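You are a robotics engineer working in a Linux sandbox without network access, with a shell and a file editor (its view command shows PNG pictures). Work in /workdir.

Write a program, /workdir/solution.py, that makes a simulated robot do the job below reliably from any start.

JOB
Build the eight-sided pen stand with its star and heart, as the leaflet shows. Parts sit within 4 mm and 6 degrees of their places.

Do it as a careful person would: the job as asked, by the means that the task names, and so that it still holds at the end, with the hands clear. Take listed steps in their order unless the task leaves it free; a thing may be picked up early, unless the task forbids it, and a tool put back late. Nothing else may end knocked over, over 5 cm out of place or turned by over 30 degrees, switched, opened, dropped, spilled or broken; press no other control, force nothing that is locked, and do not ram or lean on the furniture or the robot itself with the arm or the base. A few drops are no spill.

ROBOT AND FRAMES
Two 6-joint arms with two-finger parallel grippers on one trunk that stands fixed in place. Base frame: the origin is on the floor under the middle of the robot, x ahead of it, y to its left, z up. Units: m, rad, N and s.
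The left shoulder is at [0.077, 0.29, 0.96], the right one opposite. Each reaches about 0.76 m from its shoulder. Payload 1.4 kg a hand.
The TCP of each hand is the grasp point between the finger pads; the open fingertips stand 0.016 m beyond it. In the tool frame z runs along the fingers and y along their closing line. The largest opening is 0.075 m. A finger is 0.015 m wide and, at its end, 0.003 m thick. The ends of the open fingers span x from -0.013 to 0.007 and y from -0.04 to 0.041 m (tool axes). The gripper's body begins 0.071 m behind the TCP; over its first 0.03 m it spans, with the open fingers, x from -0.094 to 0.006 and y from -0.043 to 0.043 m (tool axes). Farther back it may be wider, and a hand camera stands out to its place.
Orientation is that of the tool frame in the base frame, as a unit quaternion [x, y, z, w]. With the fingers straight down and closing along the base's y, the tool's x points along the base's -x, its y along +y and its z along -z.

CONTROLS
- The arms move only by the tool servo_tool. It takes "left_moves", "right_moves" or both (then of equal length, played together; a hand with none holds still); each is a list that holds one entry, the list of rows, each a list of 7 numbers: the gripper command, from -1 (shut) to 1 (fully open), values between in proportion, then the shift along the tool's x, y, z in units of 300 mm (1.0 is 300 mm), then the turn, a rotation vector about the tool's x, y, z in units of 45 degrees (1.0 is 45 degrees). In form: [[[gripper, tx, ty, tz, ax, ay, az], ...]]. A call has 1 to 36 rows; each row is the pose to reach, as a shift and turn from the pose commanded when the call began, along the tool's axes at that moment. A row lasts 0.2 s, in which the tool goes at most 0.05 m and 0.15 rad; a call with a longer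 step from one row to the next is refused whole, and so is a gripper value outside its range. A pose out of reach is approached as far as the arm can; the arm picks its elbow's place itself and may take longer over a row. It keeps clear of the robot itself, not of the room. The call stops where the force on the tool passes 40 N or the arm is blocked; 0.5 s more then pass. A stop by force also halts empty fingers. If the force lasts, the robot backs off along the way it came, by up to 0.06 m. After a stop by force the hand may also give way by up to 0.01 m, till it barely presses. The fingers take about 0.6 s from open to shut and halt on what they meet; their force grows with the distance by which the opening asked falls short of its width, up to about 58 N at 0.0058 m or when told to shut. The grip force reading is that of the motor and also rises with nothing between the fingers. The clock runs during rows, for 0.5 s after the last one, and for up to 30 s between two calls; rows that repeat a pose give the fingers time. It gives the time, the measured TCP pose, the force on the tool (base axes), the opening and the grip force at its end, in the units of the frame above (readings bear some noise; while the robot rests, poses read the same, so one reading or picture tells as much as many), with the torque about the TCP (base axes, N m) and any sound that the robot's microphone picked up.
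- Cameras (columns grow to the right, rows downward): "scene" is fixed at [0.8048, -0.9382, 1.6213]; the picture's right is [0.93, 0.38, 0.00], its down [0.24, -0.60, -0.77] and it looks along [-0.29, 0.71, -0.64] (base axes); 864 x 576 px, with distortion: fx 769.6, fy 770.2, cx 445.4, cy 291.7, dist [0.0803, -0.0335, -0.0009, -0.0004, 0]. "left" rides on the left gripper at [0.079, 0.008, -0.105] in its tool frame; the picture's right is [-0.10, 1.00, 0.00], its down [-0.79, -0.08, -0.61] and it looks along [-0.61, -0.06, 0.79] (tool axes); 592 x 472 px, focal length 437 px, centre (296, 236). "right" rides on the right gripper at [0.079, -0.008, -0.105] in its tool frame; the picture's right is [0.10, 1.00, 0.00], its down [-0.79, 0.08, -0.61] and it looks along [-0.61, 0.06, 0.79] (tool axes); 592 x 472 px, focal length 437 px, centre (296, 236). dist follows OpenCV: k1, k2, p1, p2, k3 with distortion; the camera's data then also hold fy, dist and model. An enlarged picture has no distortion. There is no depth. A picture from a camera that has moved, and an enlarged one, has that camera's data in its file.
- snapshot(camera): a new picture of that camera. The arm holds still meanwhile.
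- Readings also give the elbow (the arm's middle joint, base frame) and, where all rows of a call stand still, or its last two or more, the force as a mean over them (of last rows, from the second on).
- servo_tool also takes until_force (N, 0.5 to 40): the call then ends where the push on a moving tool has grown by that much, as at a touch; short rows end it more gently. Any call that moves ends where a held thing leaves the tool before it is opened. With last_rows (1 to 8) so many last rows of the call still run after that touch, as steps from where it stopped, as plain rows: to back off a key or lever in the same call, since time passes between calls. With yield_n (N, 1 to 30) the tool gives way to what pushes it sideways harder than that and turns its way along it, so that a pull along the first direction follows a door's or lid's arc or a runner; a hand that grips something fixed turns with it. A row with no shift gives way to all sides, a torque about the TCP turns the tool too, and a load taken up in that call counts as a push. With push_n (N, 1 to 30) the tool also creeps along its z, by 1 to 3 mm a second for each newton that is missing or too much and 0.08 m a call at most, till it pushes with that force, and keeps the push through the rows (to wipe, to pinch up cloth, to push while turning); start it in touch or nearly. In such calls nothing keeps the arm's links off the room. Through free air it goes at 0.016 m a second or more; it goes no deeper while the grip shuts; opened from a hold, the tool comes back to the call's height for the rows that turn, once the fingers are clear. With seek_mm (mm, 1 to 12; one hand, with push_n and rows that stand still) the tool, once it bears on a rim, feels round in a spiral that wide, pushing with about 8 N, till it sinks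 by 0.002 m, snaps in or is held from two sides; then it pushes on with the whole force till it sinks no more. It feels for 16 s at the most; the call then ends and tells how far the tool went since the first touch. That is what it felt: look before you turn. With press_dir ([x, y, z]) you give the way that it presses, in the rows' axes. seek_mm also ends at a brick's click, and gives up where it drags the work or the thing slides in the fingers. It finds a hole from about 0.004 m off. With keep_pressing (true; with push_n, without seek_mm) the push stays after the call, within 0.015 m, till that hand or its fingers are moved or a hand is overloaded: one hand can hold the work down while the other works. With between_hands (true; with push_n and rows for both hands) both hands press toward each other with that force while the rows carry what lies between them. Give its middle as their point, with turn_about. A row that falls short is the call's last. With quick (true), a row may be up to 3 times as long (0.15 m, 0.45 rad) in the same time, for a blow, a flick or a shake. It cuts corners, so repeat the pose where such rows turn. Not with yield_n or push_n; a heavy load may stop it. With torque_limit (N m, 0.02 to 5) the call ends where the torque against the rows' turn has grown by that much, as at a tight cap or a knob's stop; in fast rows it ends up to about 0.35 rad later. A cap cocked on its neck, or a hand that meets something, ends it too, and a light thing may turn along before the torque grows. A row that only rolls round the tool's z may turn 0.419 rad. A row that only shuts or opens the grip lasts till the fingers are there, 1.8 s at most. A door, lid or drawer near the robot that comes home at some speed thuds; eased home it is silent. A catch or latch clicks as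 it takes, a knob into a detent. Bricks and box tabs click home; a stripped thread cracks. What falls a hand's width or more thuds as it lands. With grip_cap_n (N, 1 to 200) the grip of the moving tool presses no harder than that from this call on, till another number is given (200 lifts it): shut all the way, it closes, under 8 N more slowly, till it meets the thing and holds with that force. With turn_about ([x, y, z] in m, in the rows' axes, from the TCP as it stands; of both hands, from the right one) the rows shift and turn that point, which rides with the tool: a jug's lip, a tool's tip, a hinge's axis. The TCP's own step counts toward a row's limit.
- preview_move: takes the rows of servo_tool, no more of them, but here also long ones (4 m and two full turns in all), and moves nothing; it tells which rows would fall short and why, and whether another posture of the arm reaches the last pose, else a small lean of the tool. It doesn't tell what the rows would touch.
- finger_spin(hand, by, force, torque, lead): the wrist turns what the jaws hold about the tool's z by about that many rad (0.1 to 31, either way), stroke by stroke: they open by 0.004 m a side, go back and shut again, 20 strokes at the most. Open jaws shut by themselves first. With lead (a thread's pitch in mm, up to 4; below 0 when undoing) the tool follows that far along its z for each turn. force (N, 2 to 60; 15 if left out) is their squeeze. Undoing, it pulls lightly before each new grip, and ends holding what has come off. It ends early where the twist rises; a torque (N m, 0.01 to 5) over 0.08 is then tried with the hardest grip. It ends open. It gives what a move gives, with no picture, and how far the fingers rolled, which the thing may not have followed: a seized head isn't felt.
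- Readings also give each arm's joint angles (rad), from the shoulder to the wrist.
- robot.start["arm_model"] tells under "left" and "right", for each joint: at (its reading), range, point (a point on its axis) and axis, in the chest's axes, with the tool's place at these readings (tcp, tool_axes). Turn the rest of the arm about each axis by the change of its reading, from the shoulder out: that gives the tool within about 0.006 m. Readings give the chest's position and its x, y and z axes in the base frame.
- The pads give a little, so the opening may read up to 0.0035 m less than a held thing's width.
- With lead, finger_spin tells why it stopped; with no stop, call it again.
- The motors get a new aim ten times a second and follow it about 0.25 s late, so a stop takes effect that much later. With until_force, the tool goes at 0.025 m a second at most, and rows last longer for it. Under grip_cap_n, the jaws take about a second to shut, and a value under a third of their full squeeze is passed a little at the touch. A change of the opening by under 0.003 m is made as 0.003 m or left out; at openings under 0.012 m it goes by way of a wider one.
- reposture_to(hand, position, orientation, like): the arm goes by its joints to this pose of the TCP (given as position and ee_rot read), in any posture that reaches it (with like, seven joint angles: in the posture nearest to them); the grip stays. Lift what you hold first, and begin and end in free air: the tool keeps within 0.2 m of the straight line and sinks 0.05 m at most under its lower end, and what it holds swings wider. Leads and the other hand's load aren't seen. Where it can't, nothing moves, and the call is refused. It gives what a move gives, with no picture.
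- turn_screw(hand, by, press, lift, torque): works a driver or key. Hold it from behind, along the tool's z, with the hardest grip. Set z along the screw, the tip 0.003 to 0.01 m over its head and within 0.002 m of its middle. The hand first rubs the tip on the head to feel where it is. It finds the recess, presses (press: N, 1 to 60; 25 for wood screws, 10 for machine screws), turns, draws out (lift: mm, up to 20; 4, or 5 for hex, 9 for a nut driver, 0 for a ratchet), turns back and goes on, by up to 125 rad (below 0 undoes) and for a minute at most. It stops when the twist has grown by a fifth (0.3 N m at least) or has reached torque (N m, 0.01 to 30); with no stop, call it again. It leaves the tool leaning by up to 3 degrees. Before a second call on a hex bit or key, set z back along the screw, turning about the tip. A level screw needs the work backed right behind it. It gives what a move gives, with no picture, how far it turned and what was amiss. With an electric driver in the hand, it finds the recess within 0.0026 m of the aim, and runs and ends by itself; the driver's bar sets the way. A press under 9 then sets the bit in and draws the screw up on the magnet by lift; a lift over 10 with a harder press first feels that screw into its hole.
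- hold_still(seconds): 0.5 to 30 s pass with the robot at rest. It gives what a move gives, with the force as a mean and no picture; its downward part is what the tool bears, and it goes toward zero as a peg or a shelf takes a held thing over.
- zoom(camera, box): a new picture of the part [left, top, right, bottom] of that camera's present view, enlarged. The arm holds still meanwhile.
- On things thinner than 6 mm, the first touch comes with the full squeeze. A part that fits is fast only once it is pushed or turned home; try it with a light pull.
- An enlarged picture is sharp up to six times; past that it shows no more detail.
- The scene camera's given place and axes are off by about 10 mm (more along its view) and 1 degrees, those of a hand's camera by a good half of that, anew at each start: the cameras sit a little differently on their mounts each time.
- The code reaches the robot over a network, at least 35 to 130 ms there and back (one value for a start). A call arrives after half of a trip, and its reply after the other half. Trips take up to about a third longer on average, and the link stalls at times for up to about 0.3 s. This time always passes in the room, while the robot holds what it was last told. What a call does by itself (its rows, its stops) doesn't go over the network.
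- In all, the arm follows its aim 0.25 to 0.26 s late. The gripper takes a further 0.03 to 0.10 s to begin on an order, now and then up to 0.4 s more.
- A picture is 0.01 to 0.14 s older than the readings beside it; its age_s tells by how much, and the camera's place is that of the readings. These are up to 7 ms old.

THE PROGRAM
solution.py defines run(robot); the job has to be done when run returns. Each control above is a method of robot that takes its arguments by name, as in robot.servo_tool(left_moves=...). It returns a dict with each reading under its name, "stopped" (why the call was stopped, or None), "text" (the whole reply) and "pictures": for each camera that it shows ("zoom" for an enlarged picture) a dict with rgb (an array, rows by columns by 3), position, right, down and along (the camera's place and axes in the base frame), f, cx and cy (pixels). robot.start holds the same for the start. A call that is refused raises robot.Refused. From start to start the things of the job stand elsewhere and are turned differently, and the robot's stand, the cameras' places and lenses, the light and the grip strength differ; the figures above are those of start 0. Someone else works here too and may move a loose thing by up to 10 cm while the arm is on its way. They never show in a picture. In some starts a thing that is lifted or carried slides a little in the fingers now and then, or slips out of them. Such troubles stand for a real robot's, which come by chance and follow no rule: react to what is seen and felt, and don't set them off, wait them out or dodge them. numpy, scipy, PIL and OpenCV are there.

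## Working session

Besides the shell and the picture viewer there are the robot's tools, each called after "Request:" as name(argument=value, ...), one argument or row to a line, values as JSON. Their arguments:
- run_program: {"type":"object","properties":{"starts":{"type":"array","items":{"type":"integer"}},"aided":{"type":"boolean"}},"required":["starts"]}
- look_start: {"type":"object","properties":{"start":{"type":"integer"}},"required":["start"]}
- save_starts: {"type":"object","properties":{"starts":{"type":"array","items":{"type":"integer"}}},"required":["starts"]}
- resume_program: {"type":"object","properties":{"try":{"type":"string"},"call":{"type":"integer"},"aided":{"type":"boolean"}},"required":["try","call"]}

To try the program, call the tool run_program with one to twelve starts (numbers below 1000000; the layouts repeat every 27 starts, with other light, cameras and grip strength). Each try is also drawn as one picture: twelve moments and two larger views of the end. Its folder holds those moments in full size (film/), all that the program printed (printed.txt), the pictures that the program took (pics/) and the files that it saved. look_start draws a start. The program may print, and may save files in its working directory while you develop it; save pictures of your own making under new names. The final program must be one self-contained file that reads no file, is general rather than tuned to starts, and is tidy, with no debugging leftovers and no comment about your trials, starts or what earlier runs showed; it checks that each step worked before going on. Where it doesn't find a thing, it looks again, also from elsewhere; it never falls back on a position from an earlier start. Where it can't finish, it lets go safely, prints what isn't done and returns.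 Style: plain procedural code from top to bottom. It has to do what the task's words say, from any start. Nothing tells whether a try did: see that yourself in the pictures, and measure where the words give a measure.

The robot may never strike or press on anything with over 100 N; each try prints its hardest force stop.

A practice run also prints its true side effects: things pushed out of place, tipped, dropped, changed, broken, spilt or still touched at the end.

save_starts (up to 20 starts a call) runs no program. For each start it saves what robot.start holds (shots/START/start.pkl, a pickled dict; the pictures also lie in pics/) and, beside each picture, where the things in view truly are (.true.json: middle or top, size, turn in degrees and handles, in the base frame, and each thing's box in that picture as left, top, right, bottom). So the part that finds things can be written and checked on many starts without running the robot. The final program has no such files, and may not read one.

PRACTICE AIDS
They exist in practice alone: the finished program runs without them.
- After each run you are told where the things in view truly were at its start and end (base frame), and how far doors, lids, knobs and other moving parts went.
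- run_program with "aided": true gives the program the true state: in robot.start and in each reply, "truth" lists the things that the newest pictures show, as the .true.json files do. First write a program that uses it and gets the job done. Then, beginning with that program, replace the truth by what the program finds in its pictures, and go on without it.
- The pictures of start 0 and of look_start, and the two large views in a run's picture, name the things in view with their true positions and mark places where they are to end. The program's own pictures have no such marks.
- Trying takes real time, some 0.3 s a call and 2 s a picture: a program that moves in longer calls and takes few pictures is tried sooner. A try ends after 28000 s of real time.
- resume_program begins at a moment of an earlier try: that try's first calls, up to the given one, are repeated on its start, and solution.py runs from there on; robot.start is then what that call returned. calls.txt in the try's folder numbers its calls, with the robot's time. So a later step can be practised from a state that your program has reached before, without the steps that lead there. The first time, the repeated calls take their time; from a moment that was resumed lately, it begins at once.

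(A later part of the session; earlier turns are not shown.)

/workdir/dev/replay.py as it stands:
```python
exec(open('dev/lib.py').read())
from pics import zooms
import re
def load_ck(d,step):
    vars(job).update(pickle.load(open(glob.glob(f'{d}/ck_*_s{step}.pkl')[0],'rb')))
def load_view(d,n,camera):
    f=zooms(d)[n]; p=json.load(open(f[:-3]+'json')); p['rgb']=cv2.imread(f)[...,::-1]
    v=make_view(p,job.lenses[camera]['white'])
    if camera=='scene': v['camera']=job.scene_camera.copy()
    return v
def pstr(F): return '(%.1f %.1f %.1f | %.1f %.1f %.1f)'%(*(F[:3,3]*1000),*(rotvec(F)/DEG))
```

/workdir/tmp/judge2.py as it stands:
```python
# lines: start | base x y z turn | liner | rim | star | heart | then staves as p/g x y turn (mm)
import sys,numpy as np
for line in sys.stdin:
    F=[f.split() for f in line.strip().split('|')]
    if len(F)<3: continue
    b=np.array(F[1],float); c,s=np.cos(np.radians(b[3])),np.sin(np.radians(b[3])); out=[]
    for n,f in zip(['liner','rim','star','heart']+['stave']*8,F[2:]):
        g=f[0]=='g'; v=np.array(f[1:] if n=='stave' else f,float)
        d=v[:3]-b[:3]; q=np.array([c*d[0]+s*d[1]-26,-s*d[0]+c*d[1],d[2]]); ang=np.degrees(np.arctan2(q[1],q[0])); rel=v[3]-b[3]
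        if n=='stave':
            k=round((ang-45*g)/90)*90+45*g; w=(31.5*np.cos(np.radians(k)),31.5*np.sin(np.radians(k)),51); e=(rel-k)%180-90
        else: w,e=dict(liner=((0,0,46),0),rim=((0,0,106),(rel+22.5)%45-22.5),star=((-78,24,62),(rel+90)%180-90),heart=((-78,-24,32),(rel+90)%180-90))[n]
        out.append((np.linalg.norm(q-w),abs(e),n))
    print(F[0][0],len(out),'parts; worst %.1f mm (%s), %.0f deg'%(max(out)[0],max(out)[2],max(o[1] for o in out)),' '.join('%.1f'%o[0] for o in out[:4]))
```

Request:
run_program(
  starts=[360,372,373,374,375,376,377,378,379,380,381,382],
)

```text
start 360: the program ran to its end; ended at 976 s after 614 calls; force stops 0; side effects: none; picture: runs/083_start360/film.png
truly, at the start (base frame, m): pen stand base middle [0.637, 0.027, 0.76], turned 40.0 degrees; card liner middle [0.511, -0.076, 0.776], turned 21.0 degrees; eight-sided rim middle [0.734, -0.084, 0.749], turned 47.0 degrees; card star middle [0.525, 0.209, 0.814], turned -37.0 degrees; card heart middle [0.571, 0.172, 0.784], turned -37.0 degrees; plain stave middle [0.414, 0.056, 0.803], turned -37.0 degrees; green stave middle [0.441, 0.093, 0.803], turned -37.0 degrees; plain stave middle [0.484, 0.061, 0.803], turned -37.0 degrees; green stave middle [0.457, 0.024, 0.803], turned -37.0 degrees; plain stave middle [0.512, 0.097, 0.803], turned -37.0 degrees; green stave middle [0.469, 0.13, 0.803], turned -37.0 degrees; plain stave middle [0.496, 0.167, 0.803], turned -37.0 degrees; green stave middle [0.54, 0.134, 0.803], turned -37.0 degrees; stave holder middle [0.489, 0.111, 0.75], turned -37.0 degrees
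truly, at the end (base frame, m): pen stand base middle [0.57, -0.016, 0.76], turned 17.0 degrees; card liner middle [0.595, -0.009, 0.806], turned -12.0 degrees; eight-sided rim middle [0.595, -0.009, 0.866], turned 17.0 degrees; card star middle [0.514, -0.008, 0.822], turned 17.0 degrees; card heart middle [0.528, -0.054, 0.792], turned 16.0 degrees; plain stave middle [0.605, -0.038, 0.811], turned -162.0 degrees; green stave middle [0.609, 0.018, 0.811], turned -27.0 degrees; plain stave middle [0.624, 0.0, 0.811], turned -72.0 degrees; green stave middle [0.622, -0.022, 0.811], turned -117.0 degrees; plain stave middle [0.565, -0.017, 0.811], turned -72.0 degrees; green stave middle [0.581, -0.036, 0.811], turned -28.0 degrees; plain stave middle [0.586, 0.021, 0.811], turned -162.0 degrees; green stave middle [0.568, 0.006, 0.811], turned -118.0 degrees; stave holder middle [0.488, 0.112, 0.75], turned -37.0 degrees
Trouble: the liner is not where it was
Trouble: the right arm was stopped: stopped in row 8 (right hand): the held thing left the tool; the commanded pose is now the measured one
The pen stand is built.

start 372: the program ran to its end; ended at 999 s after 624 calls; force stops 0; side effects: none; picture: runs/083_start372/film.png
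truly, at the start (base frame, m): pen stand base middle [0.538, -0.135, 0.76], turned -36.0 degrees; card liner middle [0.746, -0.149, 0.776], turned -54.0 degrees; eight-sided rim middle [0.668, -0.051, 0.749], turned -113.0 degrees; card star middle [0.51, 0.18, 0.814], turned -57.0 degrees; card heart middle [0.541, 0.129, 0.784], turned -57.0 degrees; plain stave middle [0.353, 0.075, 0.803], turned -57.0 degrees; green stave middle [0.392, 0.1, 0.803], turned -57.0 degrees; plain stave middle [0.421, 0.055, 0.803], turned -57.0 degrees; green stave middle [0.383, 0.029, 0.803], turned -57.0 degrees; plain stave middle [0.46, 0.08, 0.803], turned -57.0 degrees; green stave middle [0.43, 0.125, 0.803], turned -57.0 degrees; plain stave middle [0.469, 0.15, 0.803], turned -57.0 degrees; green stave middle [0.498, 0.105, 0.803], turned -57.0 degrees; stave holder middle [0.443, 0.101, 0.75], turned -57.0 degrees; pen stand leaflet middle [0.728, 0.185, 0.873], turned -46.0 degrees
truly, at the end (base frame, m): pen stand base middle [0.497, -0.024, 0.76], turned 14.0 degrees; card liner middle [0.522, -0.018, 0.806], turned -66.0 degrees; eight-sided rim middle [0.522, -0.016, 0.866], turned -121.0 degrees; card star middle [0.441, -0.012, 0.822], turned 14.0 degrees; card heart middle [0.452, -0.06, 0.792], turned 13.0 degrees; plain stave middle [0.529, -0.048, 0.811], turned -166.0 degrees; green stave middle [0.538, 0.008, 0.811], turned -31.0 degrees; plain stave middle [0.551, -0.011, 0.811], turned -76.0 degrees; green stave middle [0.549, -0.034, 0.811], turned -121.0 degrees; plain stave middle [0.492, -0.025, 0.811], turned -77.0 degrees; green stave middle [0.506, -0.044, 0.811], turned -31.0 degrees; plain stave middle [0.514, 0.013, 0.811], turned -166.0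 degrees; green stave middle [0.496, -0.002, 0.811], turned -121.0 degrees; stave holder middle [0.444, 0.103, 0.75], turned -57.0 degrees
Trouble: the base is not where it was
Trouble: the right arm was stopped: stopped in row 7 (right hand): the held thing left the tool; the commanded pose is now the measured one
The pen stand is built.

start 373: the program ran to its end; ended at 231 s after 126 calls; force stops 0; side effects: none; picture: runs/083_start373/film.png
truly, at the start (base frame, m): pen stand base middle [0.627, -0.002, 0.76], turned -147.0 degrees; card liner middle [0.7, -0.202, 0.776], turned 149.0 degrees; eight-sided rim middle [0.492, -0.115, 0.749], turned 84.0 degrees; card star middle [0.501, 0.127, 0.814], turned -43.0 degrees; card heart middle [0.544, 0.085, 0.784], turned -43.0 degrees; plain stave middle [0.374, -0.013, 0.803], turned -43.0 degrees; green stave middle [0.406, 0.021, 0.803], turned -43.0 degrees; plain stave middle [0.445, -0.016, 0.803], turned -43.0 degrees; green stave middle [0.414, -0.05, 0.803], turned -43.0 degrees; plain stave middle [0.477, 0.017, 0.803], turned -43.0 degrees; green stave middle [0.437, 0.054, 0.803], turned -43.0 degrees; plain stave middle [0.469, 0.088, 0.803], turned -43.0 degrees; green stave middle [0.508, 0.051, 0.803], turned -43.0 degrees; stave holder middle [0.455, 0.034, 0.75], turned -43.0 degrees
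truly, at the end (base frame, m): pen stand base middle [0.596, -0.059, 0.76], turned 149.0 degrees; card liner middle [0.773, -0.147, 0.776], turned 150.0 degrees; eight-sided rim middle [0.601, -0.22, 0.749], turned 46.0 degrees; card star middle [0.501, 0.127, 0.814], turned -43.0 degrees; card heart middle [0.544, 0.085, 0.784], turned -43.0 degrees; plain stave middle [0.374, -0.013, 0.803], turned -43.0 degrees; green stave middle [0.406, 0.021, 0.803], turned -43.0 degrees; plain stave middle [0.445, -0.016, 0.803], turned -43.0 degrees; green stave middle [0.414, -0.05, 0.803], turned -43.0 degrees; plain stave middle [0.477, 0.017, 0.803], turned -43.0 degrees; green stave middle [0.437, 0.054, 0.803], turned -43.0 degrees; plain stave middle [0.469, 0.088, 0.803], turned -43.0 degrees; green stave middle [0.508, 0.051, 0.803], turned -43.0 degrees; stave holder middle [0.455, 0.034, 0.75], turned -43.0 degrees; pen stand leaflet middle [0.732, 0.182, 0.873], turned -45.0 degrees
Trouble: the right arm was stopped: stopped in row 15 (right hand): the held thing left the tool; the commanded pose is now the measured one
Trouble: the liner is not where it was
Trouble: there is no place in reach for the liner
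Trouble: there is no place in reach for the liner
Trouble: there is no place in reach for the liner
Trouble: there is no place in reach for the liner
Trouble: there is no place in reach for the liner
Trouble: there is no place in reach for the liner
Trouble: there is no place in reach for the liner
Not done: put on the liner; set stave 1; set stave 2; set stave 3; set stave 4; set stave 5; set stave 6; set stave 7; set stave 8; put on the rim; set the star; set the heart; make sure that the star still stands straight

start 374: the program ran to its end; ended at 929 s after 580 calls; force stops 0; side effects: none; picture: runs/083_start374/film.png
truly, at the start (base frame, m): pen stand base middle [0.585, -0.047, 0.76], turned -54.0 degrees; card liner middle [0.721, -0.134, 0.776], turned -68.0 degrees; eight-sided rim middle [0.593, -0.243, 0.749], turned -57.0 degrees; card star middle [0.474, 0.157, 0.814], turned -46.0 degrees; card heart middle [0.515, 0.113, 0.784], turned -46.0 degrees; plain stave middle [0.341, 0.023, 0.803], turned -46.0 degrees; green stave middle [0.374, 0.055, 0.803], turned -46.0 degrees; plain stave middle [0.412, 0.017, 0.803], turned -46.0 degrees; green stave middle [0.379, -0.015, 0.803], turned -46.0 degrees; plain stave middle [0.445, 0.049, 0.803], turned -46.0 degrees; green stave middle [0.407, 0.087, 0.803], turned -46.0 degrees; plain stave middle [0.44, 0.12, 0.803], turned -46.0 degrees; green stave middle [0.478, 0.081, 0.803], turned -46.0 degrees; stave holder middle [0.424, 0.066, 0.75], turned -46.0 degrees
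truly, at the end (base frame, m): pen stand base middle [0.478, -0.074, 0.76], turned 8.0 degrees; card liner middle [0.504, -0.071, 0.806], turned -93.0 degrees; eight-sided rim middle [0.503, -0.072, 0.866], turned -36.0 degrees; card star middle [0.423, -0.059, 0.822], turned 8.0 degrees; card heart middle [0.43, -0.105, 0.792], turned 7.0 degrees; plain stave middle [0.508, -0.101, 0.811], turned -172.0 degrees; green stave middle [0.522, -0.046, 0.811], turned -37.0 degrees; plain stave middle [0.534, -0.066, 0.811], turned -82.0 degrees; green stave middle [0.528, -0.089, 0.811], turned -127.0 degrees; plain stave middle [0.472, -0.075, 0.811], turned -82.0 degrees; green stave middle [0.485, -0.096, 0.811], turned -37.0 degrees; plain stave middle [0.499, -0.041, 0.811], turned -172.0 degrees; green stave middle [0.479, -0.052, 0.811], turned -127.0 degrees; stave holder middle [0.422, 0.069, 0.75], turned -46.0 degrees; pen stand leaflet middle [0.712, 0.108, 0.873], turned -45.0 degrees
Trouble: the right arm was stopped: stopped in row 6 (right hand): the held thing left the tool; the commanded pose is now the measured one
Trouble: the right arm was stopped: stopped in row 5 (right hand): the held thing left the tool; the commanded pose is now the measured one
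The pen stand is built.

start 375: the program ran to its end; ended at 816 s after 519 calls; force stops 0; side effects: none; picture: runs/083_start375/film.png
truly, at the start (base frame, m): pen stand base middle [0.546, -0.04, 0.76], turned 47.0 degrees; card liner middle [0.723, -0.162, 0.776], turned -112.0 degrees; eight-sided rim middle [0.566, -0.19, 0.749], turned -59.0 degrees; card star middle [0.481, 0.17, 0.814], turned -44.0 degrees; card heart middle [0.523, 0.126, 0.784], turned -44.0 degrees; plain stave middle [0.351, 0.032, 0.803], turned -44.0 degrees; green stave middle [0.383, 0.065, 0.803], turned -44.0 degrees; plain stave middle [0.422, 0.027, 0.803], turned -44.0 degrees; green stave middle [0.39, -0.005, 0.803], turned -44.0 degrees; plain stave middle [0.454, 0.06, 0.803], turned -44.0 degrees; green stave middle [0.415, 0.098, 0.803], turned -44.0 degrees; plain stave middle [0.448, 0.131, 0.803], turned -44.0 degrees; green stave middle [0.486, 0.093, 0.803], turned -44.0 degrees; stave holder middle [0.433, 0.077, 0.75], turned -44.0 degrees
truly, at the end (base frame, m): pen stand base middle [0.516, -0.042, 0.76], turned 13.0 degrees; card liner middle [0.541, -0.037, 0.806], turned -132.0 degrees; eight-sided rim middle [0.541, -0.038, 0.866], turned -78.0 degrees; card star middle [0.46, -0.031, 0.822], turned 13.0 degrees; card heart middle [0.471, -0.077, 0.792], turned 13.0 degrees; plain stave middle [0.548, -0.066, 0.811], turned -167.0 degrees; green stave middle [0.558, -0.011, 0.811], turned -33.0 degrees; plain stave middle [0.571, -0.029, 0.811], turned -77.0 degrees; green stave middle [0.568, -0.052, 0.811], turned -122.0 degrees; plain stave middle [0.51, -0.043, 0.811], turned -76.0 degrees; green stave middle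 [0.525, -0.063, 0.811], turned -32.0 degrees; plain stave middle [0.535, -0.007, 0.811], turned -167.0 degrees; green stave middle [0.515, -0.02, 0.811], turned -122.0 degrees; stave holder middle [0.43, 0.079, 0.75], turned -45.0 degrees
The pen stand is built.

start 376: the program ran to its end; ended at 923 s after 584 calls; force stops 0; side effects: none; picture: runs/083_start376/film.png
truly, at the start (base frame, m): pen stand base middle [0.666, -0.037, 0.76], turned -48.0 degrees; card liner middle [0.501, -0.133, 0.776], turned -165.0 degrees; eight-sided rim middle [0.624, -0.206, 0.749], turned 3.0 degrees; card star middle [0.452, 0.189, 0.814], turned -31.0 degrees; card heart middle [0.502, 0.157, 0.784], turned -31.0 degrees; plain stave middle [0.358, 0.025, 0.803], turned -31.0 degrees; green stave middle [0.382, 0.065, 0.803], turned -31.0 degrees; plain stave middle [0.428, 0.037, 0.803], turned -31.0 degrees; green stave middle [0.405, -0.002, 0.803], turned -31.0 degrees; plain stave middle [0.452, 0.077, 0.803], turned -31.0 degrees; green stave middle [0.405, 0.104, 0.803], turned -31.0 degrees; plain stave middle [0.428, 0.144, 0.803], turned -31.0 degrees; green stave middle [0.475, 0.117, 0.803], turned -31.0 degrees; stave holder middle [0.427, 0.088, 0.75], turned -31.0 degrees
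truly, at the end (base frame, m): pen stand base middle [0.522, -0.027, 0.76], turned 17.0 degrees; card liner middle [0.547, -0.02, 0.806], turned 164.0 degrees; eight-sided rim middle [0.546, -0.02, 0.866], turned 17.0 degrees; card star middle [0.466, -0.02, 0.822], turned 18.0 degrees; card heart middle [0.48, -0.066, 0.792], turned 17.0 degrees; plain stave middle [0.557, -0.05, 0.811], turned -162.0 degrees; green stave middle [0.561, 0.007, 0.811], turned -27.0 degrees; plain stave middle [0.576, -0.011, 0.811], turned -72.0 degrees; green stave middle [0.575, -0.034, 0.811], turned -117.0 degrees; plain stave middle [0.517, -0.029, 0.811], turned -72.0 degrees; green stave middle [0.533, -0.048, 0.811], turned -27.0 degrees; plain stave middle [0.538, 0.009, 0.811], turned -162.0 degrees; green stave middle [0.519, -0.005, 0.811], turned -118.0 degrees; stave holder middle [0.424, 0.091, 0.75], turned -30.0 degrees; pen stand leaflet middle [0.717, 0.194, 0.873], turned -45.0 degrees
The pen stand is built.

start 377: the program ran to its end; ended at 907 s after 578 calls; force stops 0; side effects: none; picture: runs/083_start377/film.png
truly, at the start (base frame, m): pen stand base middle [0.617, -0.052, 0.76], turned -48.0 degrees; card liner middle [0.62, -0.341, 0.776], turned 90.0 degrees; eight-sided rim middle [0.493, -0.133, 0.749], turned -75.0 degrees; card star middle [0.489, 0.114, 0.814], turned -40.0 degrees; card heart middle [0.534, 0.073, 0.784], turned -40.0 degrees; plain stave middle [0.37, -0.033, 0.803], turned -40.0 degrees; green stave middle [0.399, 0.003, 0.803], turned -40.0 degrees; plain stave middle [0.441, -0.032, 0.803], turned -40.0 degrees; green stave middle [0.411, -0.067, 0.803], turned -40.0 degrees; plain stave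 middle [0.47, 0.003, 0.803], turned -40.0 degrees; green stave middle [0.429, 0.038, 0.803], turned -40.0 degrees; plain stave middle [0.459, 0.073, 0.803], turned -40.0 degrees; green stave middle [0.5, 0.038, 0.803], turned -40.0 degrees; stave holder middle [0.448, 0.018, 0.75], turned -40.0 degrees; pen stand leaflet middle [0.733, 0.106, 0.873], turned -44.0 degrees
truly, at the end (base frame, m): pen stand base middle [0.522, -0.117, 0.76], turned 9.0 degrees; card liner middle [0.548, -0.114, 0.806], turned 88.0 degrees; eight-sided rim middle [0.547, -0.112, 0.866], turned -36.0 degrees; card star middle [0.467, -0.098, 0.822], turned 9.0 degrees; card heart middle [0.475, -0.149, 0.792], turned 7.0 degrees; plain stave middle [0.553, -0.143, 0.811], turned -171.0 degrees; green stave middle [0.566, -0.089, 0.811], turned -36.0 degrees; plain stave middle [0.578, -0.109, 0.811], turned -81.0 degrees; green stave middle [0.572, -0.131, 0.811], turned -126.0 degrees; plain stave middle [0.517, -0.118, 0.811], turned -81.0 degrees; green stave middle [0.529, -0.139, 0.811], turned -36.0 degrees; plain stave middle [0.543, -0.082, 0.811], turned -171.0 degrees; green stave middle [0.523, -0.095, 0.811], turned -126.0 degrees; stave holder middle [0.446, 0.02, 0.75], turned -40.0 degrees
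The pen stand is built.

start 378: the program ran to its end; ended at 812 s after 517 calls; force stops 0; side effects: none; picture: runs/083_start378/film.png
truly, at the start (base frame, m): pen stand base middle [0.555, -0.056, 0.76], turned -142.0 degrees; card liner middle [0.673, -0.108, 0.776], turned -8.0 degrees; eight-sided rim middle [0.658, -0.268, 0.749], turned 27.0 degrees; card star middle [0.468, 0.087, 0.814], turned -58.0 degrees; card heart middle [0.498, 0.035, 0.784], turned -58.0 degrees; plain stave middle [0.309, -0.017, 0.803], turned -58.0 degrees; green stave middle [0.348, 0.008, 0.803], turned -58.0 degrees; plain stave middle [0.377, -0.038, 0.803], turned -58.0 degrees; green stave middle [0.338, -0.062, 0.803], turned -58.0 degrees; plain stave middle [0.416, -0.013, 0.803], turned -58.0 degrees; green stave middle [0.387, 0.033, 0.803], turned -58.0 degrees; plain stave middle [0.426, 0.057, 0.803], turned -58.0 degrees; green stave middle [0.455, 0.011, 0.803], turned -58.0 degrees; stave holder middle [0.399, 0.008, 0.75], turned -58.0 degrees; pen stand leaflet middle [0.712, 0.113, 0.873], turned -43.0 degrees
truly, at the end (base frame, m): pen stand base middle [0.491, -0.102, 0.76], turned 6.0 degrees; card liner middle [0.517, -0.099, 0.806], turned -140.0 degrees; eight-sided rim middle [0.518, -0.098, 0.866], turned 51.0 degrees; card star middle [0.438, -0.086, 0.822], turned 6.0 degrees; card heart middle [0.442, -0.131, 0.792], turned 6.0 degrees; plain stave middle [0.547, -0.096, 0.811], turned -84.0 degrees; green stave middle [0.536, -0.076, 0.811], turned -38.0 degrees; plain stave middle [0.521, -0.13, 0.811], turned -174.0 degrees; green stave middle [0.541, -0.118, 0.811], turned -128.0 degrees; plain stave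 middle [0.514, -0.068, 0.811], turned -174.0 degrees; green stave middle [0.498, -0.123, 0.811], turned -39.0 degrees; plain stave middle [0.486, -0.102, 0.811], turned -84.0 degrees; green stave middle [0.493, -0.08, 0.811], turned -129.0 degrees; stave holder middle [0.398, 0.01, 0.75], turned -58.0 degrees; pen stand leaflet middle [0.712, 0.113, 0.873], turned -43.0 degrees
The pen stand is built.

start 379: the program ran to its end; ended at 882 s after 565 calls; force stops 0; side effects: none; picture: runs/083_start379/film.png
truly, at the start (base frame, m): pen stand base middle [0.602, 0.042, 0.76], turned 148.0 degrees; card liner middle [0.475, -0.044, 0.776], turned 60.0 degrees; eight-sided rim middle [0.642, -0.255, 0.749], turned 18.0 degrees; card star middle [0.462, 0.165, 0.814], turned -45.0 degrees; card heart middle [0.503, 0.121, 0.784], turned -45.0 degrees; plain stave middle [0.33, 0.029, 0.803], turned -45.0 degrees; green stave middle [0.363, 0.062, 0.803], turned -45.0 degrees; plain stave middle [0.401, 0.024, 0.803], turned -45.0 degrees; green stave middle [0.368, -0.009, 0.803], turned -45.0 degrees; plain stave middle [0.433, 0.056, 0.803], turned -45.0 degrees; green stave middle [0.395, 0.094, 0.803], turned -45.0 degrees; plain stave middle [0.428, 0.127, 0.803], turned -45.0 degrees; green stave middle [0.466, 0.089, 0.803], turned -45.0 degrees; stave holder middle [0.412, 0.073, 0.75], turned -45.0 degrees; pen stand leaflet middle [0.711, 0.202, 0.873], turned -45.0 degrees
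truly, at the end (base frame, m): pen stand base middle [0.505, -0.039, 0.76], turned 14.0 degrees; card liner middle [0.53, -0.034, 0.806], turned -73.0 degrees; eight-sided rim middle [0.531, -0.033, 0.866], turned 14.0 degrees; card star middle [0.449, -0.032, 0.822], turned 14.0 degrees; card heart middle [0.461, -0.075, 0.792], turned 13.0 degrees; plain stave middle [0.559, -0.026, 0.811], turned -76.0 degrees; green stave middle [0.546, -0.008, 0.811], turned -30.0 degrees; plain stave middle [0.538, -0.064, 0.811], turned -166.0 degrees; green stave middle [0.556, -0.049, 0.811], turned -120.0 degrees; plain stave middle [0.523, -0.002, 0.811], turned -166.0 degrees; green stave middle [0.514, -0.061, 0.811], turned -31.0 degrees; plain stave middle [0.5, -0.041, 0.811], turned -75.0 degrees; green stave middle [0.503, -0.017, 0.811], turned -121.0 degrees; stave holder middle [0.411, 0.074, 0.75], turned -45.0 degrees; pen stand leaflet middle [0.711, 0.202, 0.873], turned -45.0 degrees
The pen stand is built.

start 380: the program ran to its end; ended at 826 s after 551 calls; force stops 0; side effects: none; picture: runs/083_start380/film.png
truly, at the start (base frame, m): pen stand base middle [0.595, -0.016, 0.76], turned 151.0 degrees; card liner middle [0.517, -0.155, 0.776], turned 156.0 degrees; eight-sided rim middle [0.701, -0.173, 0.749], turned -37.0 degrees; card star middle [0.447, 0.199, 0.814], turned -34.0 degrees; card heart middle [0.496, 0.164, 0.784], turned -34.0 degrees; plain stave middle [0.344, 0.041, 0.803], turned -34.0 degrees; green stave middle [0.369, 0.079, 0.803], turned -34.0 degrees; plain stave middle [0.414, 0.048, 0.803], turned -34.0 degrees; green stave middle [0.388, 0.01, 0.803], turned -34.0 degrees; plain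 stave middle [0.44, 0.087, 0.803], turned -34.0 degrees; green stave middle [0.395, 0.117, 0.803], turned -34.0 degrees; plain stave middle [0.421, 0.155, 0.803], turned -34.0 degrees; green stave middle [0.466, 0.125, 0.803], turned -34.0 degrees; stave holder middle [0.416, 0.1, 0.75], turned -34.0 degrees; pen stand leaflet middle [0.707, 0.18, 0.873], turned -51.0 degrees
truly, at the end (base frame, m): pen stand base middle [0.51, -0.024, 0.76], turned 15.0 degrees; card liner middle [0.535, -0.018, 0.806], turned 37.0 degrees; eight-sided rim middle [0.535, -0.019, 0.866], turned -32.0 degrees; card star middle [0.453, -0.014, 0.822], turned 14.0 degrees; card heart middle [0.466, -0.061, 0.792], turned 15.0 degrees; plain stave middle [0.565, -0.009, 0.811], turned -75.0 degrees; green stave middle [0.55, 0.009, 0.811], turned -30.0 degrees; plain stave middle [0.543, -0.048, 0.811], turned -165.0 degrees; green stave middle [0.561, -0.033, 0.811], turned -120.0 degrees; plain stave middle [0.527, 0.012, 0.811], turned -165.0 degrees; green stave middle [0.519, -0.045, 0.811], turned -29.0 degrees; plain stave middle [0.504, -0.025, 0.811], turned -76.0 degrees; green stave middle [0.508, -0.002, 0.811], turned -120.0 degrees; stave holder middle [0.415, 0.1, 0.75], turned -34.0 degrees; pen stand leaflet middle [0.707, 0.18, 0.873], turned -51.0 degrees
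The pen stand is built.

start 381: the program ran to its end; ended at 792 s after 506 calls; force stops 0; side effects: none; picture: runs/083_start381/film.png
truly, at the start (base frame, m): pen stand base middle [0.534, -0.013, 0.76], turned 27.0 degrees; card liner middle [0.685, -0.08, 0.776], turned 29.0 degrees; eight-sided rim middle [0.618, -0.198, 0.749], turned 109.0 degrees; card star middle [0.459, 0.18, 0.814], turned -44.0 degrees; card heart middle [0.501, 0.137, 0.784], turned -44.0 degrees; plain stave middle [0.33, 0.042, 0.803], turned -44.0 degrees; green stave middle [0.362, 0.075, 0.803], turned -44.0 degrees; plain stave middle [0.401, 0.038, 0.803], turned -44.0 degrees; green stave middle [0.369, 0.005, 0.803], turned -44.0 degrees; plain stave middle [0.432, 0.071, 0.803], turned -44.0 degrees; green stave middle [0.394, 0.109, 0.803], turned -44.0 degrees; plain stave middle [0.425, 0.142, 0.803], turned -44.0 degrees; green stave middle [0.464, 0.104, 0.803], turned -44.0 degrees; stave holder middle [0.411, 0.088, 0.75], turned -44.0 degrees; pen stand leaflet middle [0.738, 0.132, 0.873], turned -49.0 degrees
truly, at the end (base frame, m): pen stand base middle [0.494, -0.033, 0.76], turned 12.0 degrees; card liner middle [0.52, -0.028, 0.806], turned 1.0 degrees; eight-sided rim middle [0.521, -0.028, 0.866], turned 103.0 degrees; card star middle [0.439, -0.02, 0.823], turned 12.0 degrees; card heart middle [0.449, -0.068, 0.792], turned 12.0 degrees; plain stave middle [0.526, -0.059, 0.811], turned -167.0 degrees; green stave middle [0.537, -0.002, 0.811], turned -33.0 degrees; plain stave middle [0.551, -0.021, 0.811], turned -78.0 degrees; green stave middle [0.546, -0.045, 0.811], turned -123.0 degrees; plain stave middle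 [0.491, -0.034, 0.811], turned -78.0 degrees; green stave middle [0.503, -0.054, 0.811], turned -32.0 degrees; plain stave middle [0.514, 0.002, 0.811], turned -168.0 degrees; green stave middle [0.494, -0.01, 0.811], turned -123.0 degrees; stave holder middle [0.41, 0.089, 0.75], turned -44.0 degrees
The pen stand is built.

start 382: the program ran to its end; ended at 919 s after 572 calls; force stops 0; side effects: none; picture: runs/083_start382/film.png
truly, at the start (base frame, m): pen stand base middle [0.642, -0.039, 0.76], turned -132.0 degrees; card liner middle [0.778, -0.102, 0.776], turned -32.0 degrees; eight-sided rim middle [0.672, -0.201, 0.749], turned -4.0 degrees; card star middle [0.539, 0.214, 0.814], turned -45.0 degrees; card heart middle [0.58, 0.171, 0.784], turned -45.0 degrees; plain stave middle [0.408, 0.077, 0.803], turned -45.0 degrees; green stave middle [0.44, 0.11, 0.803], turned -45.0 degrees; plain stave middle [0.479, 0.072, 0.803], turned -45.0 degrees; green stave middle [0.447, 0.04, 0.803], turned -45.0 degrees; plain stave middle [0.511, 0.105, 0.803], turned -45.0 degrees; green stave middle [0.473, 0.143, 0.803], turned -45.0 degrees; plain stave middle [0.505, 0.176, 0.803], turned -45.0 degrees; green stave middle [0.543, 0.138, 0.803], turned -45.0 degrees; stave holder middle [0.49, 0.122, 0.75], turned -45.0 degrees
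truly, at the end (base frame, m): pen stand base middle [0.549, -0.018, 0.76], turned 17.0 degrees; card liner middle [0.574, -0.011, 0.806], turned -160.0 degrees; eight-sided rim middle [0.574, -0.012, 0.866], turned 18.0 degrees; card star middle [0.493, -0.01, 0.822], turned 17.0 degrees; card heart middle [0.506, -0.057, 0.792], turned 16.0 degrees; plain stave middle [0.603, -0.002, 0.811], turned -73.0 degrees; green stave middle [0.588, 0.016, 0.811], turned -28.0 degrees; plain stave middle [0.583, -0.041, 0.811], turned -163.0 degrees; green stave middle [0.601, -0.026, 0.811], turned -118.0 degrees; plain stave middle [0.565, 0.019, 0.811], turned -164.0 degrees; green stave middle [0.559, -0.038, 0.811], turned -28.0 degrees; plain stave middle [0.544, -0.02, 0.811], turned -73.0 degrees; green stave middle [0.546, 0.004, 0.811], turned -118.0 degrees; stave holder middle [0.487, 0.124, 0.75], turned -45.0 degrees
The pen stand is built.
```

View /workdir/runs/083_start373/film.png

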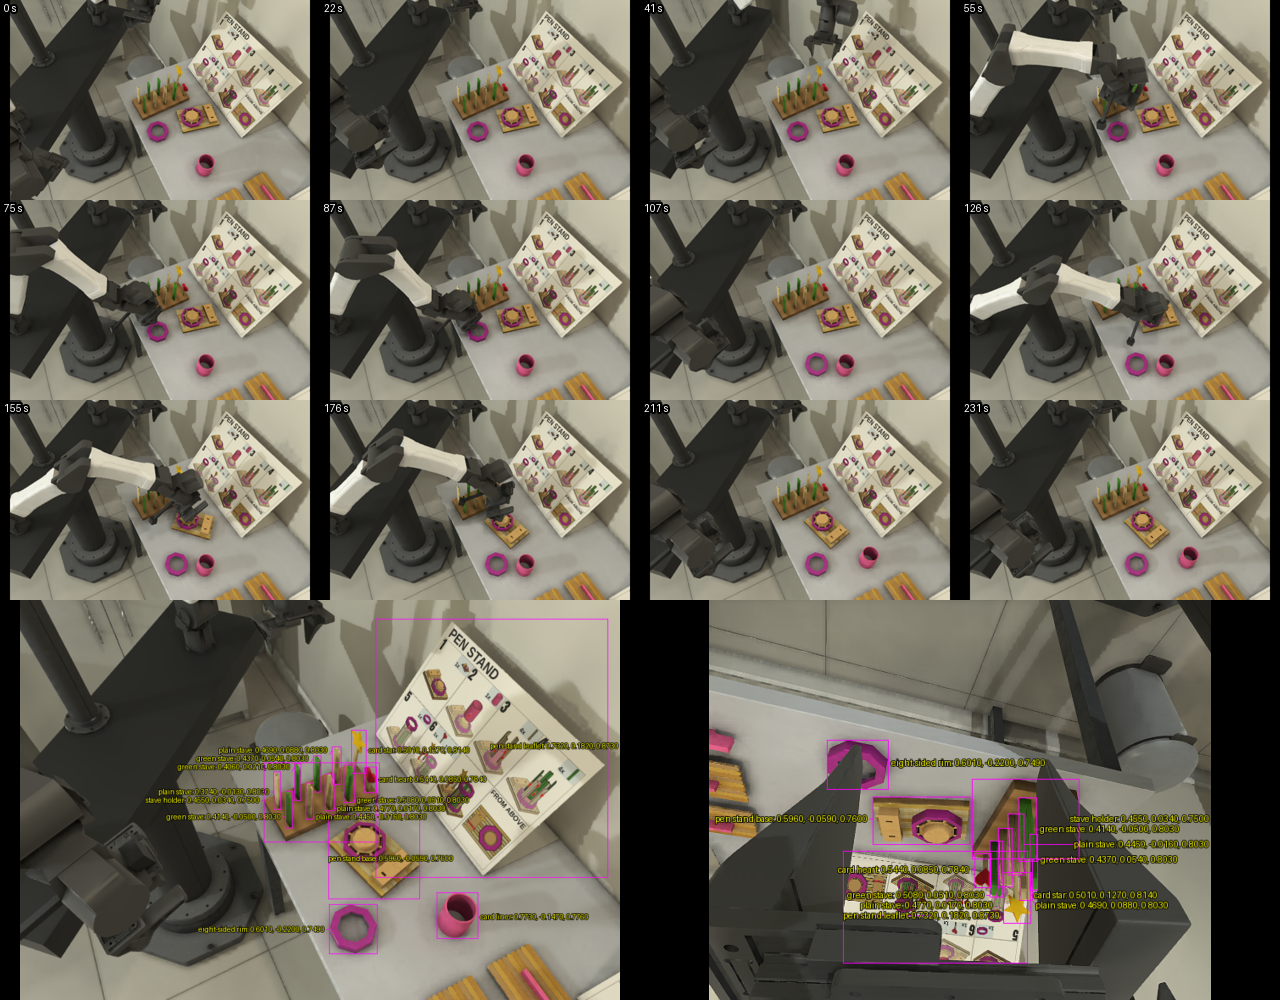

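```bash
cd /workdir && python3 tmp/judge2.py <<'EOF'
360|570 -16 760 17|595 -9 806 0|595 -9 866 17|514 -8 822 17|528 -54 792 16|p 605 -38 811 -162|g 609 18 811 -27|p 624 0 811 -72|g 622 -22 811 -117|p 565 -17 811 -72|g 581 -36 811 -28|p 586 21 811 -162|g 568 6 811 -118
372|497 -24 760 14|522 -18 806 0|522 -16 866 -121|441 -12 822 14|452 -60 792 13|p 529 -48 811 -166|g 538 8 811 -31|p 551 -11 811 -76|g 549 -34 811 -121|p 492 -25 811 -77|g 506 -44 811 -31|p 514 13 811 -166|g 496 -2 811 -121
374|478 -74 760 8|504 -71 806 0|503 -72 866 -36|423 -59 822 8|430 -105 792 7|p 508 -101 811 -172|g 522 -46 811 -37|p 534 -66 811 -82|g 528 -89 811 -127|p 472 -75 811 -82|g 485 -96 811 -37|p 499 -41 811 -172|g 479 -52 811 -127
375|516 -42 760 13|541 -37 806 0|541 -38 866 -78|460 -31 822 13|471 -77 792 13|p 548 -66 811 -167|g 558 -11 811 -33|p 571 -29 811 -77|g 568 -52 811 -122|p 510 -43 811 -76|g 525 -63 811 -32|p 535 -7 811 -167|g 515 -20 811 -122
376|522 -27 760 17|547 -20 806 0|546 -20 866 17|466 -20 822 18|480 -66 792 17|p 557 -50 811 -162|g 561 7 811 -27|p 576 -11 811 -72|g 575 -34 811 -117|p 517 -29 811 -72|g 533 -48 811 -27|p 538 9 811 -162|g 519 -5 811 -118
377|522 -117 760 9|548 -114 806 0|547 -112 866 -36|467 -98 822 9|475 -149 792 7|p 553 -143 811 -171|g 566 -89 811 -36|p 578 -109 811 -81|g 572 -131 811 -126|p 517 -118 811 -81|g 529 -139 811 -36|p 543 -82 811 -171|g 523 -95 811 -126
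378|491 -102 760 6|517 -99 806 0|518 -98 866 51|438 -86 822 6|442 -131 792 6|p 547 -96 811 -84|g 536 -76 811 -38|p 521 -130 811 -174|g 541 -118 811 -128|p 514 -68 811 -174|g 498 -123 811 -39|p 486 -102 811 -84|g 493 -80 811 -129
379|505 -39 760 14|530 -34 806 0|531 -33 866 14|449 -32 822 14|461 -75 792 13|p 559 -26 811 -76|g 546 -8 811 -30|p 538 -64 811 -166|g 556 -49 811 -120|p 523 -2 811 -166|g 514 -61 811 -31|p 500 -41 811 -75|g 503 -17 811 -121
380|510 -24 760 15|535 -18 806 0|535 -19 866 -32|453 -14 822 14|466 -61 792 15|p 565 -9 811 -75|g 550 9 811 -30|p 543 -48 811 -165|g 561 -33 811 -120|p 527 12 811 -165|g 519 -45 811 -29|p 504 -25 811 -76|g 508 -2 811 -120
381|494 -33 760 12|520 -28 806 0|521 -28 866 103|439 -20 823 12|449 -68 792 12|p 526 -59 811 -167|g 537 -2 811 -33|p 551 -21 811 -78|g 546 -45 811 -123|p 491 -34 811 -78|g 503 -54 811 -32|p 514 2 811 -168|g 494 -10 811 -123
382|549 -18 760 17|574 -11 806 0|574 -12 866 18|493 -10 822 17|506 -57 792 16|p 603 -2 811 -73|g 588 16 811 -28|p 583 -41 811 -163|g 601 -26 811 -118|p 565 19 811 -164|g 559 -38 811 -28|p 544 -20 811 -73|g 546 4 811 -118
EOF
sed -n '/^def set_aside/,/^def base_grasps/p' solution.py; sed -n '/^GRIPS/,/^def misses_like/p' solution.py
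```

```text
360 12 parts; worst 1.6 mm (stave), 1 deg 0.6 0.6 0.8 0.7
372 12 parts; worst 2.0 mm (stave), 1 deg 0.4 1.7 1.3 0.4
374 12 parts; worst 1.8 mm (stave), 1 deg 0.7 1.8 1.5 0.2
375 12 parts; worst 1.9 mm (rim), 1 deg 0.9 1.9 0.7 0.3
376 12 parts; worst 1.8 mm (stave), 1 deg 0.6 1.1 1.1 1.1
377 12 parts; worst 3.4 mm (star), 2 deg 1.1 1.2 3.4 0.6
378 12 parts; worst 2.7 mm (star), 1 deg 0.3 1.7 2.7 0.4
379 12 parts; worst 3.7 mm (star), 1 deg 1.3 0.8 3.7 0.7
380 12 parts; worst 1.7 mm (rim), 2 deg 0.7 1.7 0.6 0.4
381 12 parts; worst 2.4 mm (stave), 1 deg 0.7 1.6 1.4 1.1
382 12 parts; worst 1.6 mm (rim), 1 deg 0.6 1.6 0.8 0.9
def set_aside(name, path):
    """Puts a loose part on a free spot, away from these poses of the base and from the hand that slides it."""
    arm = job.arms["right"]

    def way_onto(spot, swing=0):
        goal = tool_for("right", facing("right", name, arm.hold, spot) @ turn(z=swing * DEG))
        lean = max(tilt_of(goal) - FLATTEST[name], 0)
        return lifted(spot @ turn(*lean * goal[:3, 1]) @ inv(spot) @ goal, RADIUS[name] * np.sin(lean))

    def ways_onto(spot):
        goals = [way_onto(spot, swing) for swing in (0, 45, -45, 90, -90, 110, -110)]
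        return [goal for goal in goals if is_free("right", goal, name)]

    def suits(spot):
        return ways_onto(spot) if arm.load else choose_grasp("right", name, spot) is not None

    spots = np.array([(x, y, TABLE) for x in np.arange(0.2, 0.8, 0.015) for y in np.arange(-0.55, 0.3, 0.015)])
    obstacles = [("base", frame) for frame in path[::2]] + things_of(standing(name))
    distance = np.linalg.norm((spots - shoulder("right"))[:, :2], axis=1)
    margins = [room_at(spots) - RADIUS[name], gaps_to(spots + 6 * MM * UP, obstacles) - RADIUS[name] - 0.01,
               0.69 - distance, distance - 0.42, carry(inv(job.poses["holder"]), spots)[:, 0]]
    if name == "liner":
        wrists = [frame[:3, 3] - 0.11 * turn(z=bearing("right", frame[:3, 3]))[:3, 0] for frame in path]
        margins.append(cKDTree(wrists).query(spots)[0] - 0.07)
    margin = np.min(margins, 0)
    way = np.linalg.norm(spots - job.poses[name][:3, 3], axis=1)
    camera_to_stand = np.linalg.norm(spots - 0.14 * unit((spots - shoulder("right")) * (1, 1, 0)) - job.focus, axis=1)
    merit = (np.minimum(margin, 0.025) - 0.04 * way - 0.1 * np.maximum(distance - 0.62, 0)
             - 0.5 * np.maximum(0.1 - camera_to_stand, 0))
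    choices = [pose(spots[k]) for k in np.argsort(-merit) if margin[k] > 0][::3]
    spot = next(filter(suits, choices), None)
    if spot is None:
        raise Stuck(f"there is no place in reach for the {name}")
    pick("right", [name], spot)
    goal = next(iter(ways_onto(spot)), way_onto(spot))
    travel("right", raised("right", goal, 0.04, 0))
    step_through("right", lifted(goal, 0.02), lifted(goal, -1.5 * MM))
    let_go("right", GRIPS[name][0] * MM, spot @ turn(z=yaw_of(goal @ arm.hold)))
    park("right")
    locate(name)


def lies_as(kind):
    """Whether the liner is found as this kind of thing: upright, or tipped."""
    job.kinds["liner"] = kind
    return refit("liner", 0.02) or find("liner")


def stand_up():
    """Makes sure that the loose liner stands. If it has tipped over, it is taken near one end and put on the other."""
    arm = job.arms["right"]
    if lies_as("liner"):
        return
    if not lies_as("tipped"):
        raise Stuck("the liner is not to be seen")
    park("left")
    for roll, tilt, way in product((0, 12, -12, 24, -24), range(55, 24, -5), (0, np.pi)):
        lying = job.poses["liner"] @ turn(z=way)
        grasp = lying @ shift(-0.02, 0, 0.028) @ turn(x=roll * DEG) @ pad_pose((0, 0, 0.003), 0, tilt * DEG)
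        if is_free("right", grasp, "liner"):
            break
    else:
        raise Stuck("the right hand cannot reach the tipped liner")
    wide, width, force = GRIPS["liner"]
    pinch("right", "liner", grasp, wide * MM, width * MM, force)
    job.kinds["liner"], arm.load, arm.hold = "liner", "liner", inv(tool("right")) @ lying @ ON_SIDE
    step_through("right", lifted(grasp, 0.02), raised("right", grasp, 0.05, 0), pace=0.006)
    set_aside("liner", [job.poses["base"]])


def base_grasps():
GRIPS = dict(liner=(75, 56, 8), rim=(34, 13.5, 30), plain=(26, 3, 200), green=(26, 3, 200), star=(26, 4, 200), heart=(26, 4, 200))
# For each part that goes into a hole: how high it is gripped, half its foot's width (mm), its lean on entering
# (degrees, forward and sideways), and the opening to let go with (mm).
STICKS = dict(plain=(108, 9.75, 5, 4.5, 14), green=(108, 9.75, 5, 7, 14),
              star=(112, 4.75, -10, 2, 26), heart=(66, 4.75, -10, 2, 22))


def pad_pose(point, heading, tilt):
    """As hand_pose, with the middle of the finger pads at the point."""
    return hand_pose(point, heading, tilt) @ pose(-PAD)


def load_pose(hand):
    return tool(hand) @ job.arms[hand].hold


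def tool_for(hand, frame):
    """The tool pose that gives the load this pose."""
    return frame @ inv(job.arms[hand].hold)


def facing(hand, name, hold, spot):
    """The spot, turned as far as the thing's symmetry allows so that the hand points away from its shoulder."""
    period = PERIOD[job.kinds[name]]
    return spot @ turn(z=period * round(wrap(bearing(hand, spot[:3, 3]) - heading_of(spot @ inv(hold))) / period))


def upright(name):
    return about(2, yaw_of(job.poses[name]), job.poses[name][:3, 3])


def as_taken(name, grasp):
    """The pose that a thing takes when the fingers close on it: upright, and the rim with a wall flat between them."""
    pad = pose(carry(grasp, PAD))
    skew = wrap(heading_of(grasp) - yaw_of(job.poses[name]), 45 * DEG) if name == "rim" else 0
    return pad @ turn(z=skew) @ inv(pad) @ upright(name)


def wobble():
    """Poses of the rim, from the level of the staves' tops, that draw in the staves that lean out.

    Its low side goes round, coming down outside each stave and rising again farther in.
    """
    return [shift(6 * MM * np.cos(angle), 6 * MM * np.sin(angle)) @ turn(-7 * DEG * np.sin(low), 7 * DEG * np.cos(low))
            for angle in np.arange(0, 570, 15) * DEG for low in [max(angle - 90 * DEG, 0)]]


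def grasps_on(hand, name):
    """Tool poses in which to take a part, the best first. A liner at the end of the reach is taken with the very fingertips."""
    kind, frame = job.kinds[name], upright(name)
    way = bearing(hand, frame[:3, 3])
    if kind == "liner":
        outward = (frame[:3, 3] - carry(foot_of(job.arms[hand].errors), shoulder(hand))) * (1, 1, 0)
        foot = frame[:3, 3] - unit(outward) * np.clip(np.linalg.norm(outward) - 0.746, 0, 0.018)
        return [pad_pose(foot + (0.056 + 0.0003 * (tilt - 45)) * UP, way + swing * DEG, tilt * DEG)
                for tilt in range(45, 71, 5) for swing in (0, 20, -20, 40, -40)]
    if kind == "rim":
        frame = frame @ turn(z=45 * DEG * round(wrap(way - yaw_of(frame)) / (45 * DEG)))
        flats = [frame @ turn(z=swing * DEG) for swing in (0, 45, -45)]
        ways = [(2.3, 0, tilt) for tilt in (45, 50, 55)] + [(-4, skew, 55) for skew in (0, 20, -20)]
        return [pad_pose(carry(flat, np.array([along, side * 33.3, 20]) * MM), yaw_of(flat) + skew * DEG, tilt * DEG)
                for along, skew, tilt in ways for flat in flats for side in (1, -1)]
    spot = carry(frame, np.array([3, 0, STICKS[kind][0]]) * MM)
    return [pad_pose(spot, yaw_of(frame), tilt * DEG) for tilt in (*range(35, 71, 5), 47.5)]


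def choose_grasp(hand, name, spot):
    """The grasp that is best clear and in reach both where the part is and where it is to go; None if there is none."""
    kind = job.kinds[name]
    width, lean = GRIPS[kind][0] * MM, STICKS[kind][2] * DEG if kind in STICKS else 0
    best, best_merit = None, 0
    for grasp in grasps_on(hand, name):
        hold = inv(grasp) @ as_taken(name, grasp)
        place = facing(hand, name, hold, spot)
        stops = [place, lifted(place, 0.02), lifted(place, 0.035) @ turn(y=lean)]
        swayed = [lifted(place, 0.011) @ sway for sway in wobble()[6:30:3] if name == "rim" and spot[2, 3] > TABLE + 0.1]
        poses = [grasp, lifted(grasp, 0.03)] + [stop @ inv(hold) for stop in stops]
        slack = min(joints_for(hand, frame)[1] for frame in poses + [stop @ inv(hold) for stop in swayed])
        gap = min(clearances(hand, poses[:2], width, [name]).min(),
                  clearances(hand, poses[2:], width, [name] + (group_of("base") if name in STAVES else [])).min())
        merit = (min(slack, 0.012 if name == "rim" else 0.02) + 2 * min(gap, 0.006)) / (1 + misses_like(grasp) // 2)
        if slack > 6 * MM and gap > 2 * MM and merit > best_merit + 1 * MM:
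            best, best_merit = grasp, merit
    return best


def misses_like(grasp):
```

Request:
save_starts(
  starts=[373],
)

```text
shots/373: start.pkl, pics/000_scene.true.json, pics/000_right.true.json, pics/000_left.true.json
```

```bash
cd /workdir && cat tmp/moved.py | head -60; echo ------; cat tmp/mv.py | head -50
```

```text
exec(open('dev/replay.py').read())
import os
np.set_printoptions(precision=0,suppress=True,linewidth=200)
rows=[]; seen=set()
for d in sorted(glob.glob('runs/0[2-7]*_start*')):
    if not os.path.exists(d+'/log.txt') or not glob.glob(d+'/ck_*_s1.pkl'): continue
    s=int(d.split('start')[1])
    lines=open(d+'/log.txt').read().split('\n'); flag=None
    for l in lines:
        m=re.search(r'TROUBLE the (\w+) is not where it was',l)
        if m and flag is None and m.group(1) in('liner','rim','base','holder'): flag=m.group(1)
        m=re.match(r'#(\d+)\s+refit (\w+) True',l)
        if flag and m and m.group(2)==flag:
            try:
                load_ck(d,1); v=load_view(d,int(m.group(1)),'scene')
            except Exception as e: break
            p=on_level(v,v['size']/2,TABLE+dict(liner=.036,rim=.009,base=.015,holder=.03)[flag]); a=job.arms['right']
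            sh=shoulder('right')+a.errors[12:15]; p0=job.poses[flag][:3,3]
            if flag=='base': p0=carry(job.poses[flag],(-0.026,0,0))
            if (s,flag) not in seen: rows.append((flag,np.hypot(*(p-sh)[:2])*1000,np.hypot(*(p0-sh)[:2])*1000,np.hypot(*(p-p0)[:2])*1000,s,p[:2]*1000)); seen.add((s,flag))
            break
for r in sorted(rows,key=lambda r:(r[0],r[1])): print('%s now %.0f was %.0f moved %.0f start %d'%r[:5],r[5])
------
exec(open('dev/lib.py').read())
np.set_printoptions(precision=1)
for e in pickle.load(open('runs/%s/log.pkl'%sys.argv[1],'rb')):
    if int(sys.argv[2])<=e['n']<=int(sys.argv[3]): print(e['n'],e['by'][-3:],len(e['path']),'cmd',forward(e['hand'],e['path'][-1])[:3,3]*1000,'is',forward(e['hand'],e['q'])[:3,3]*1000,'F',e['F'])
```

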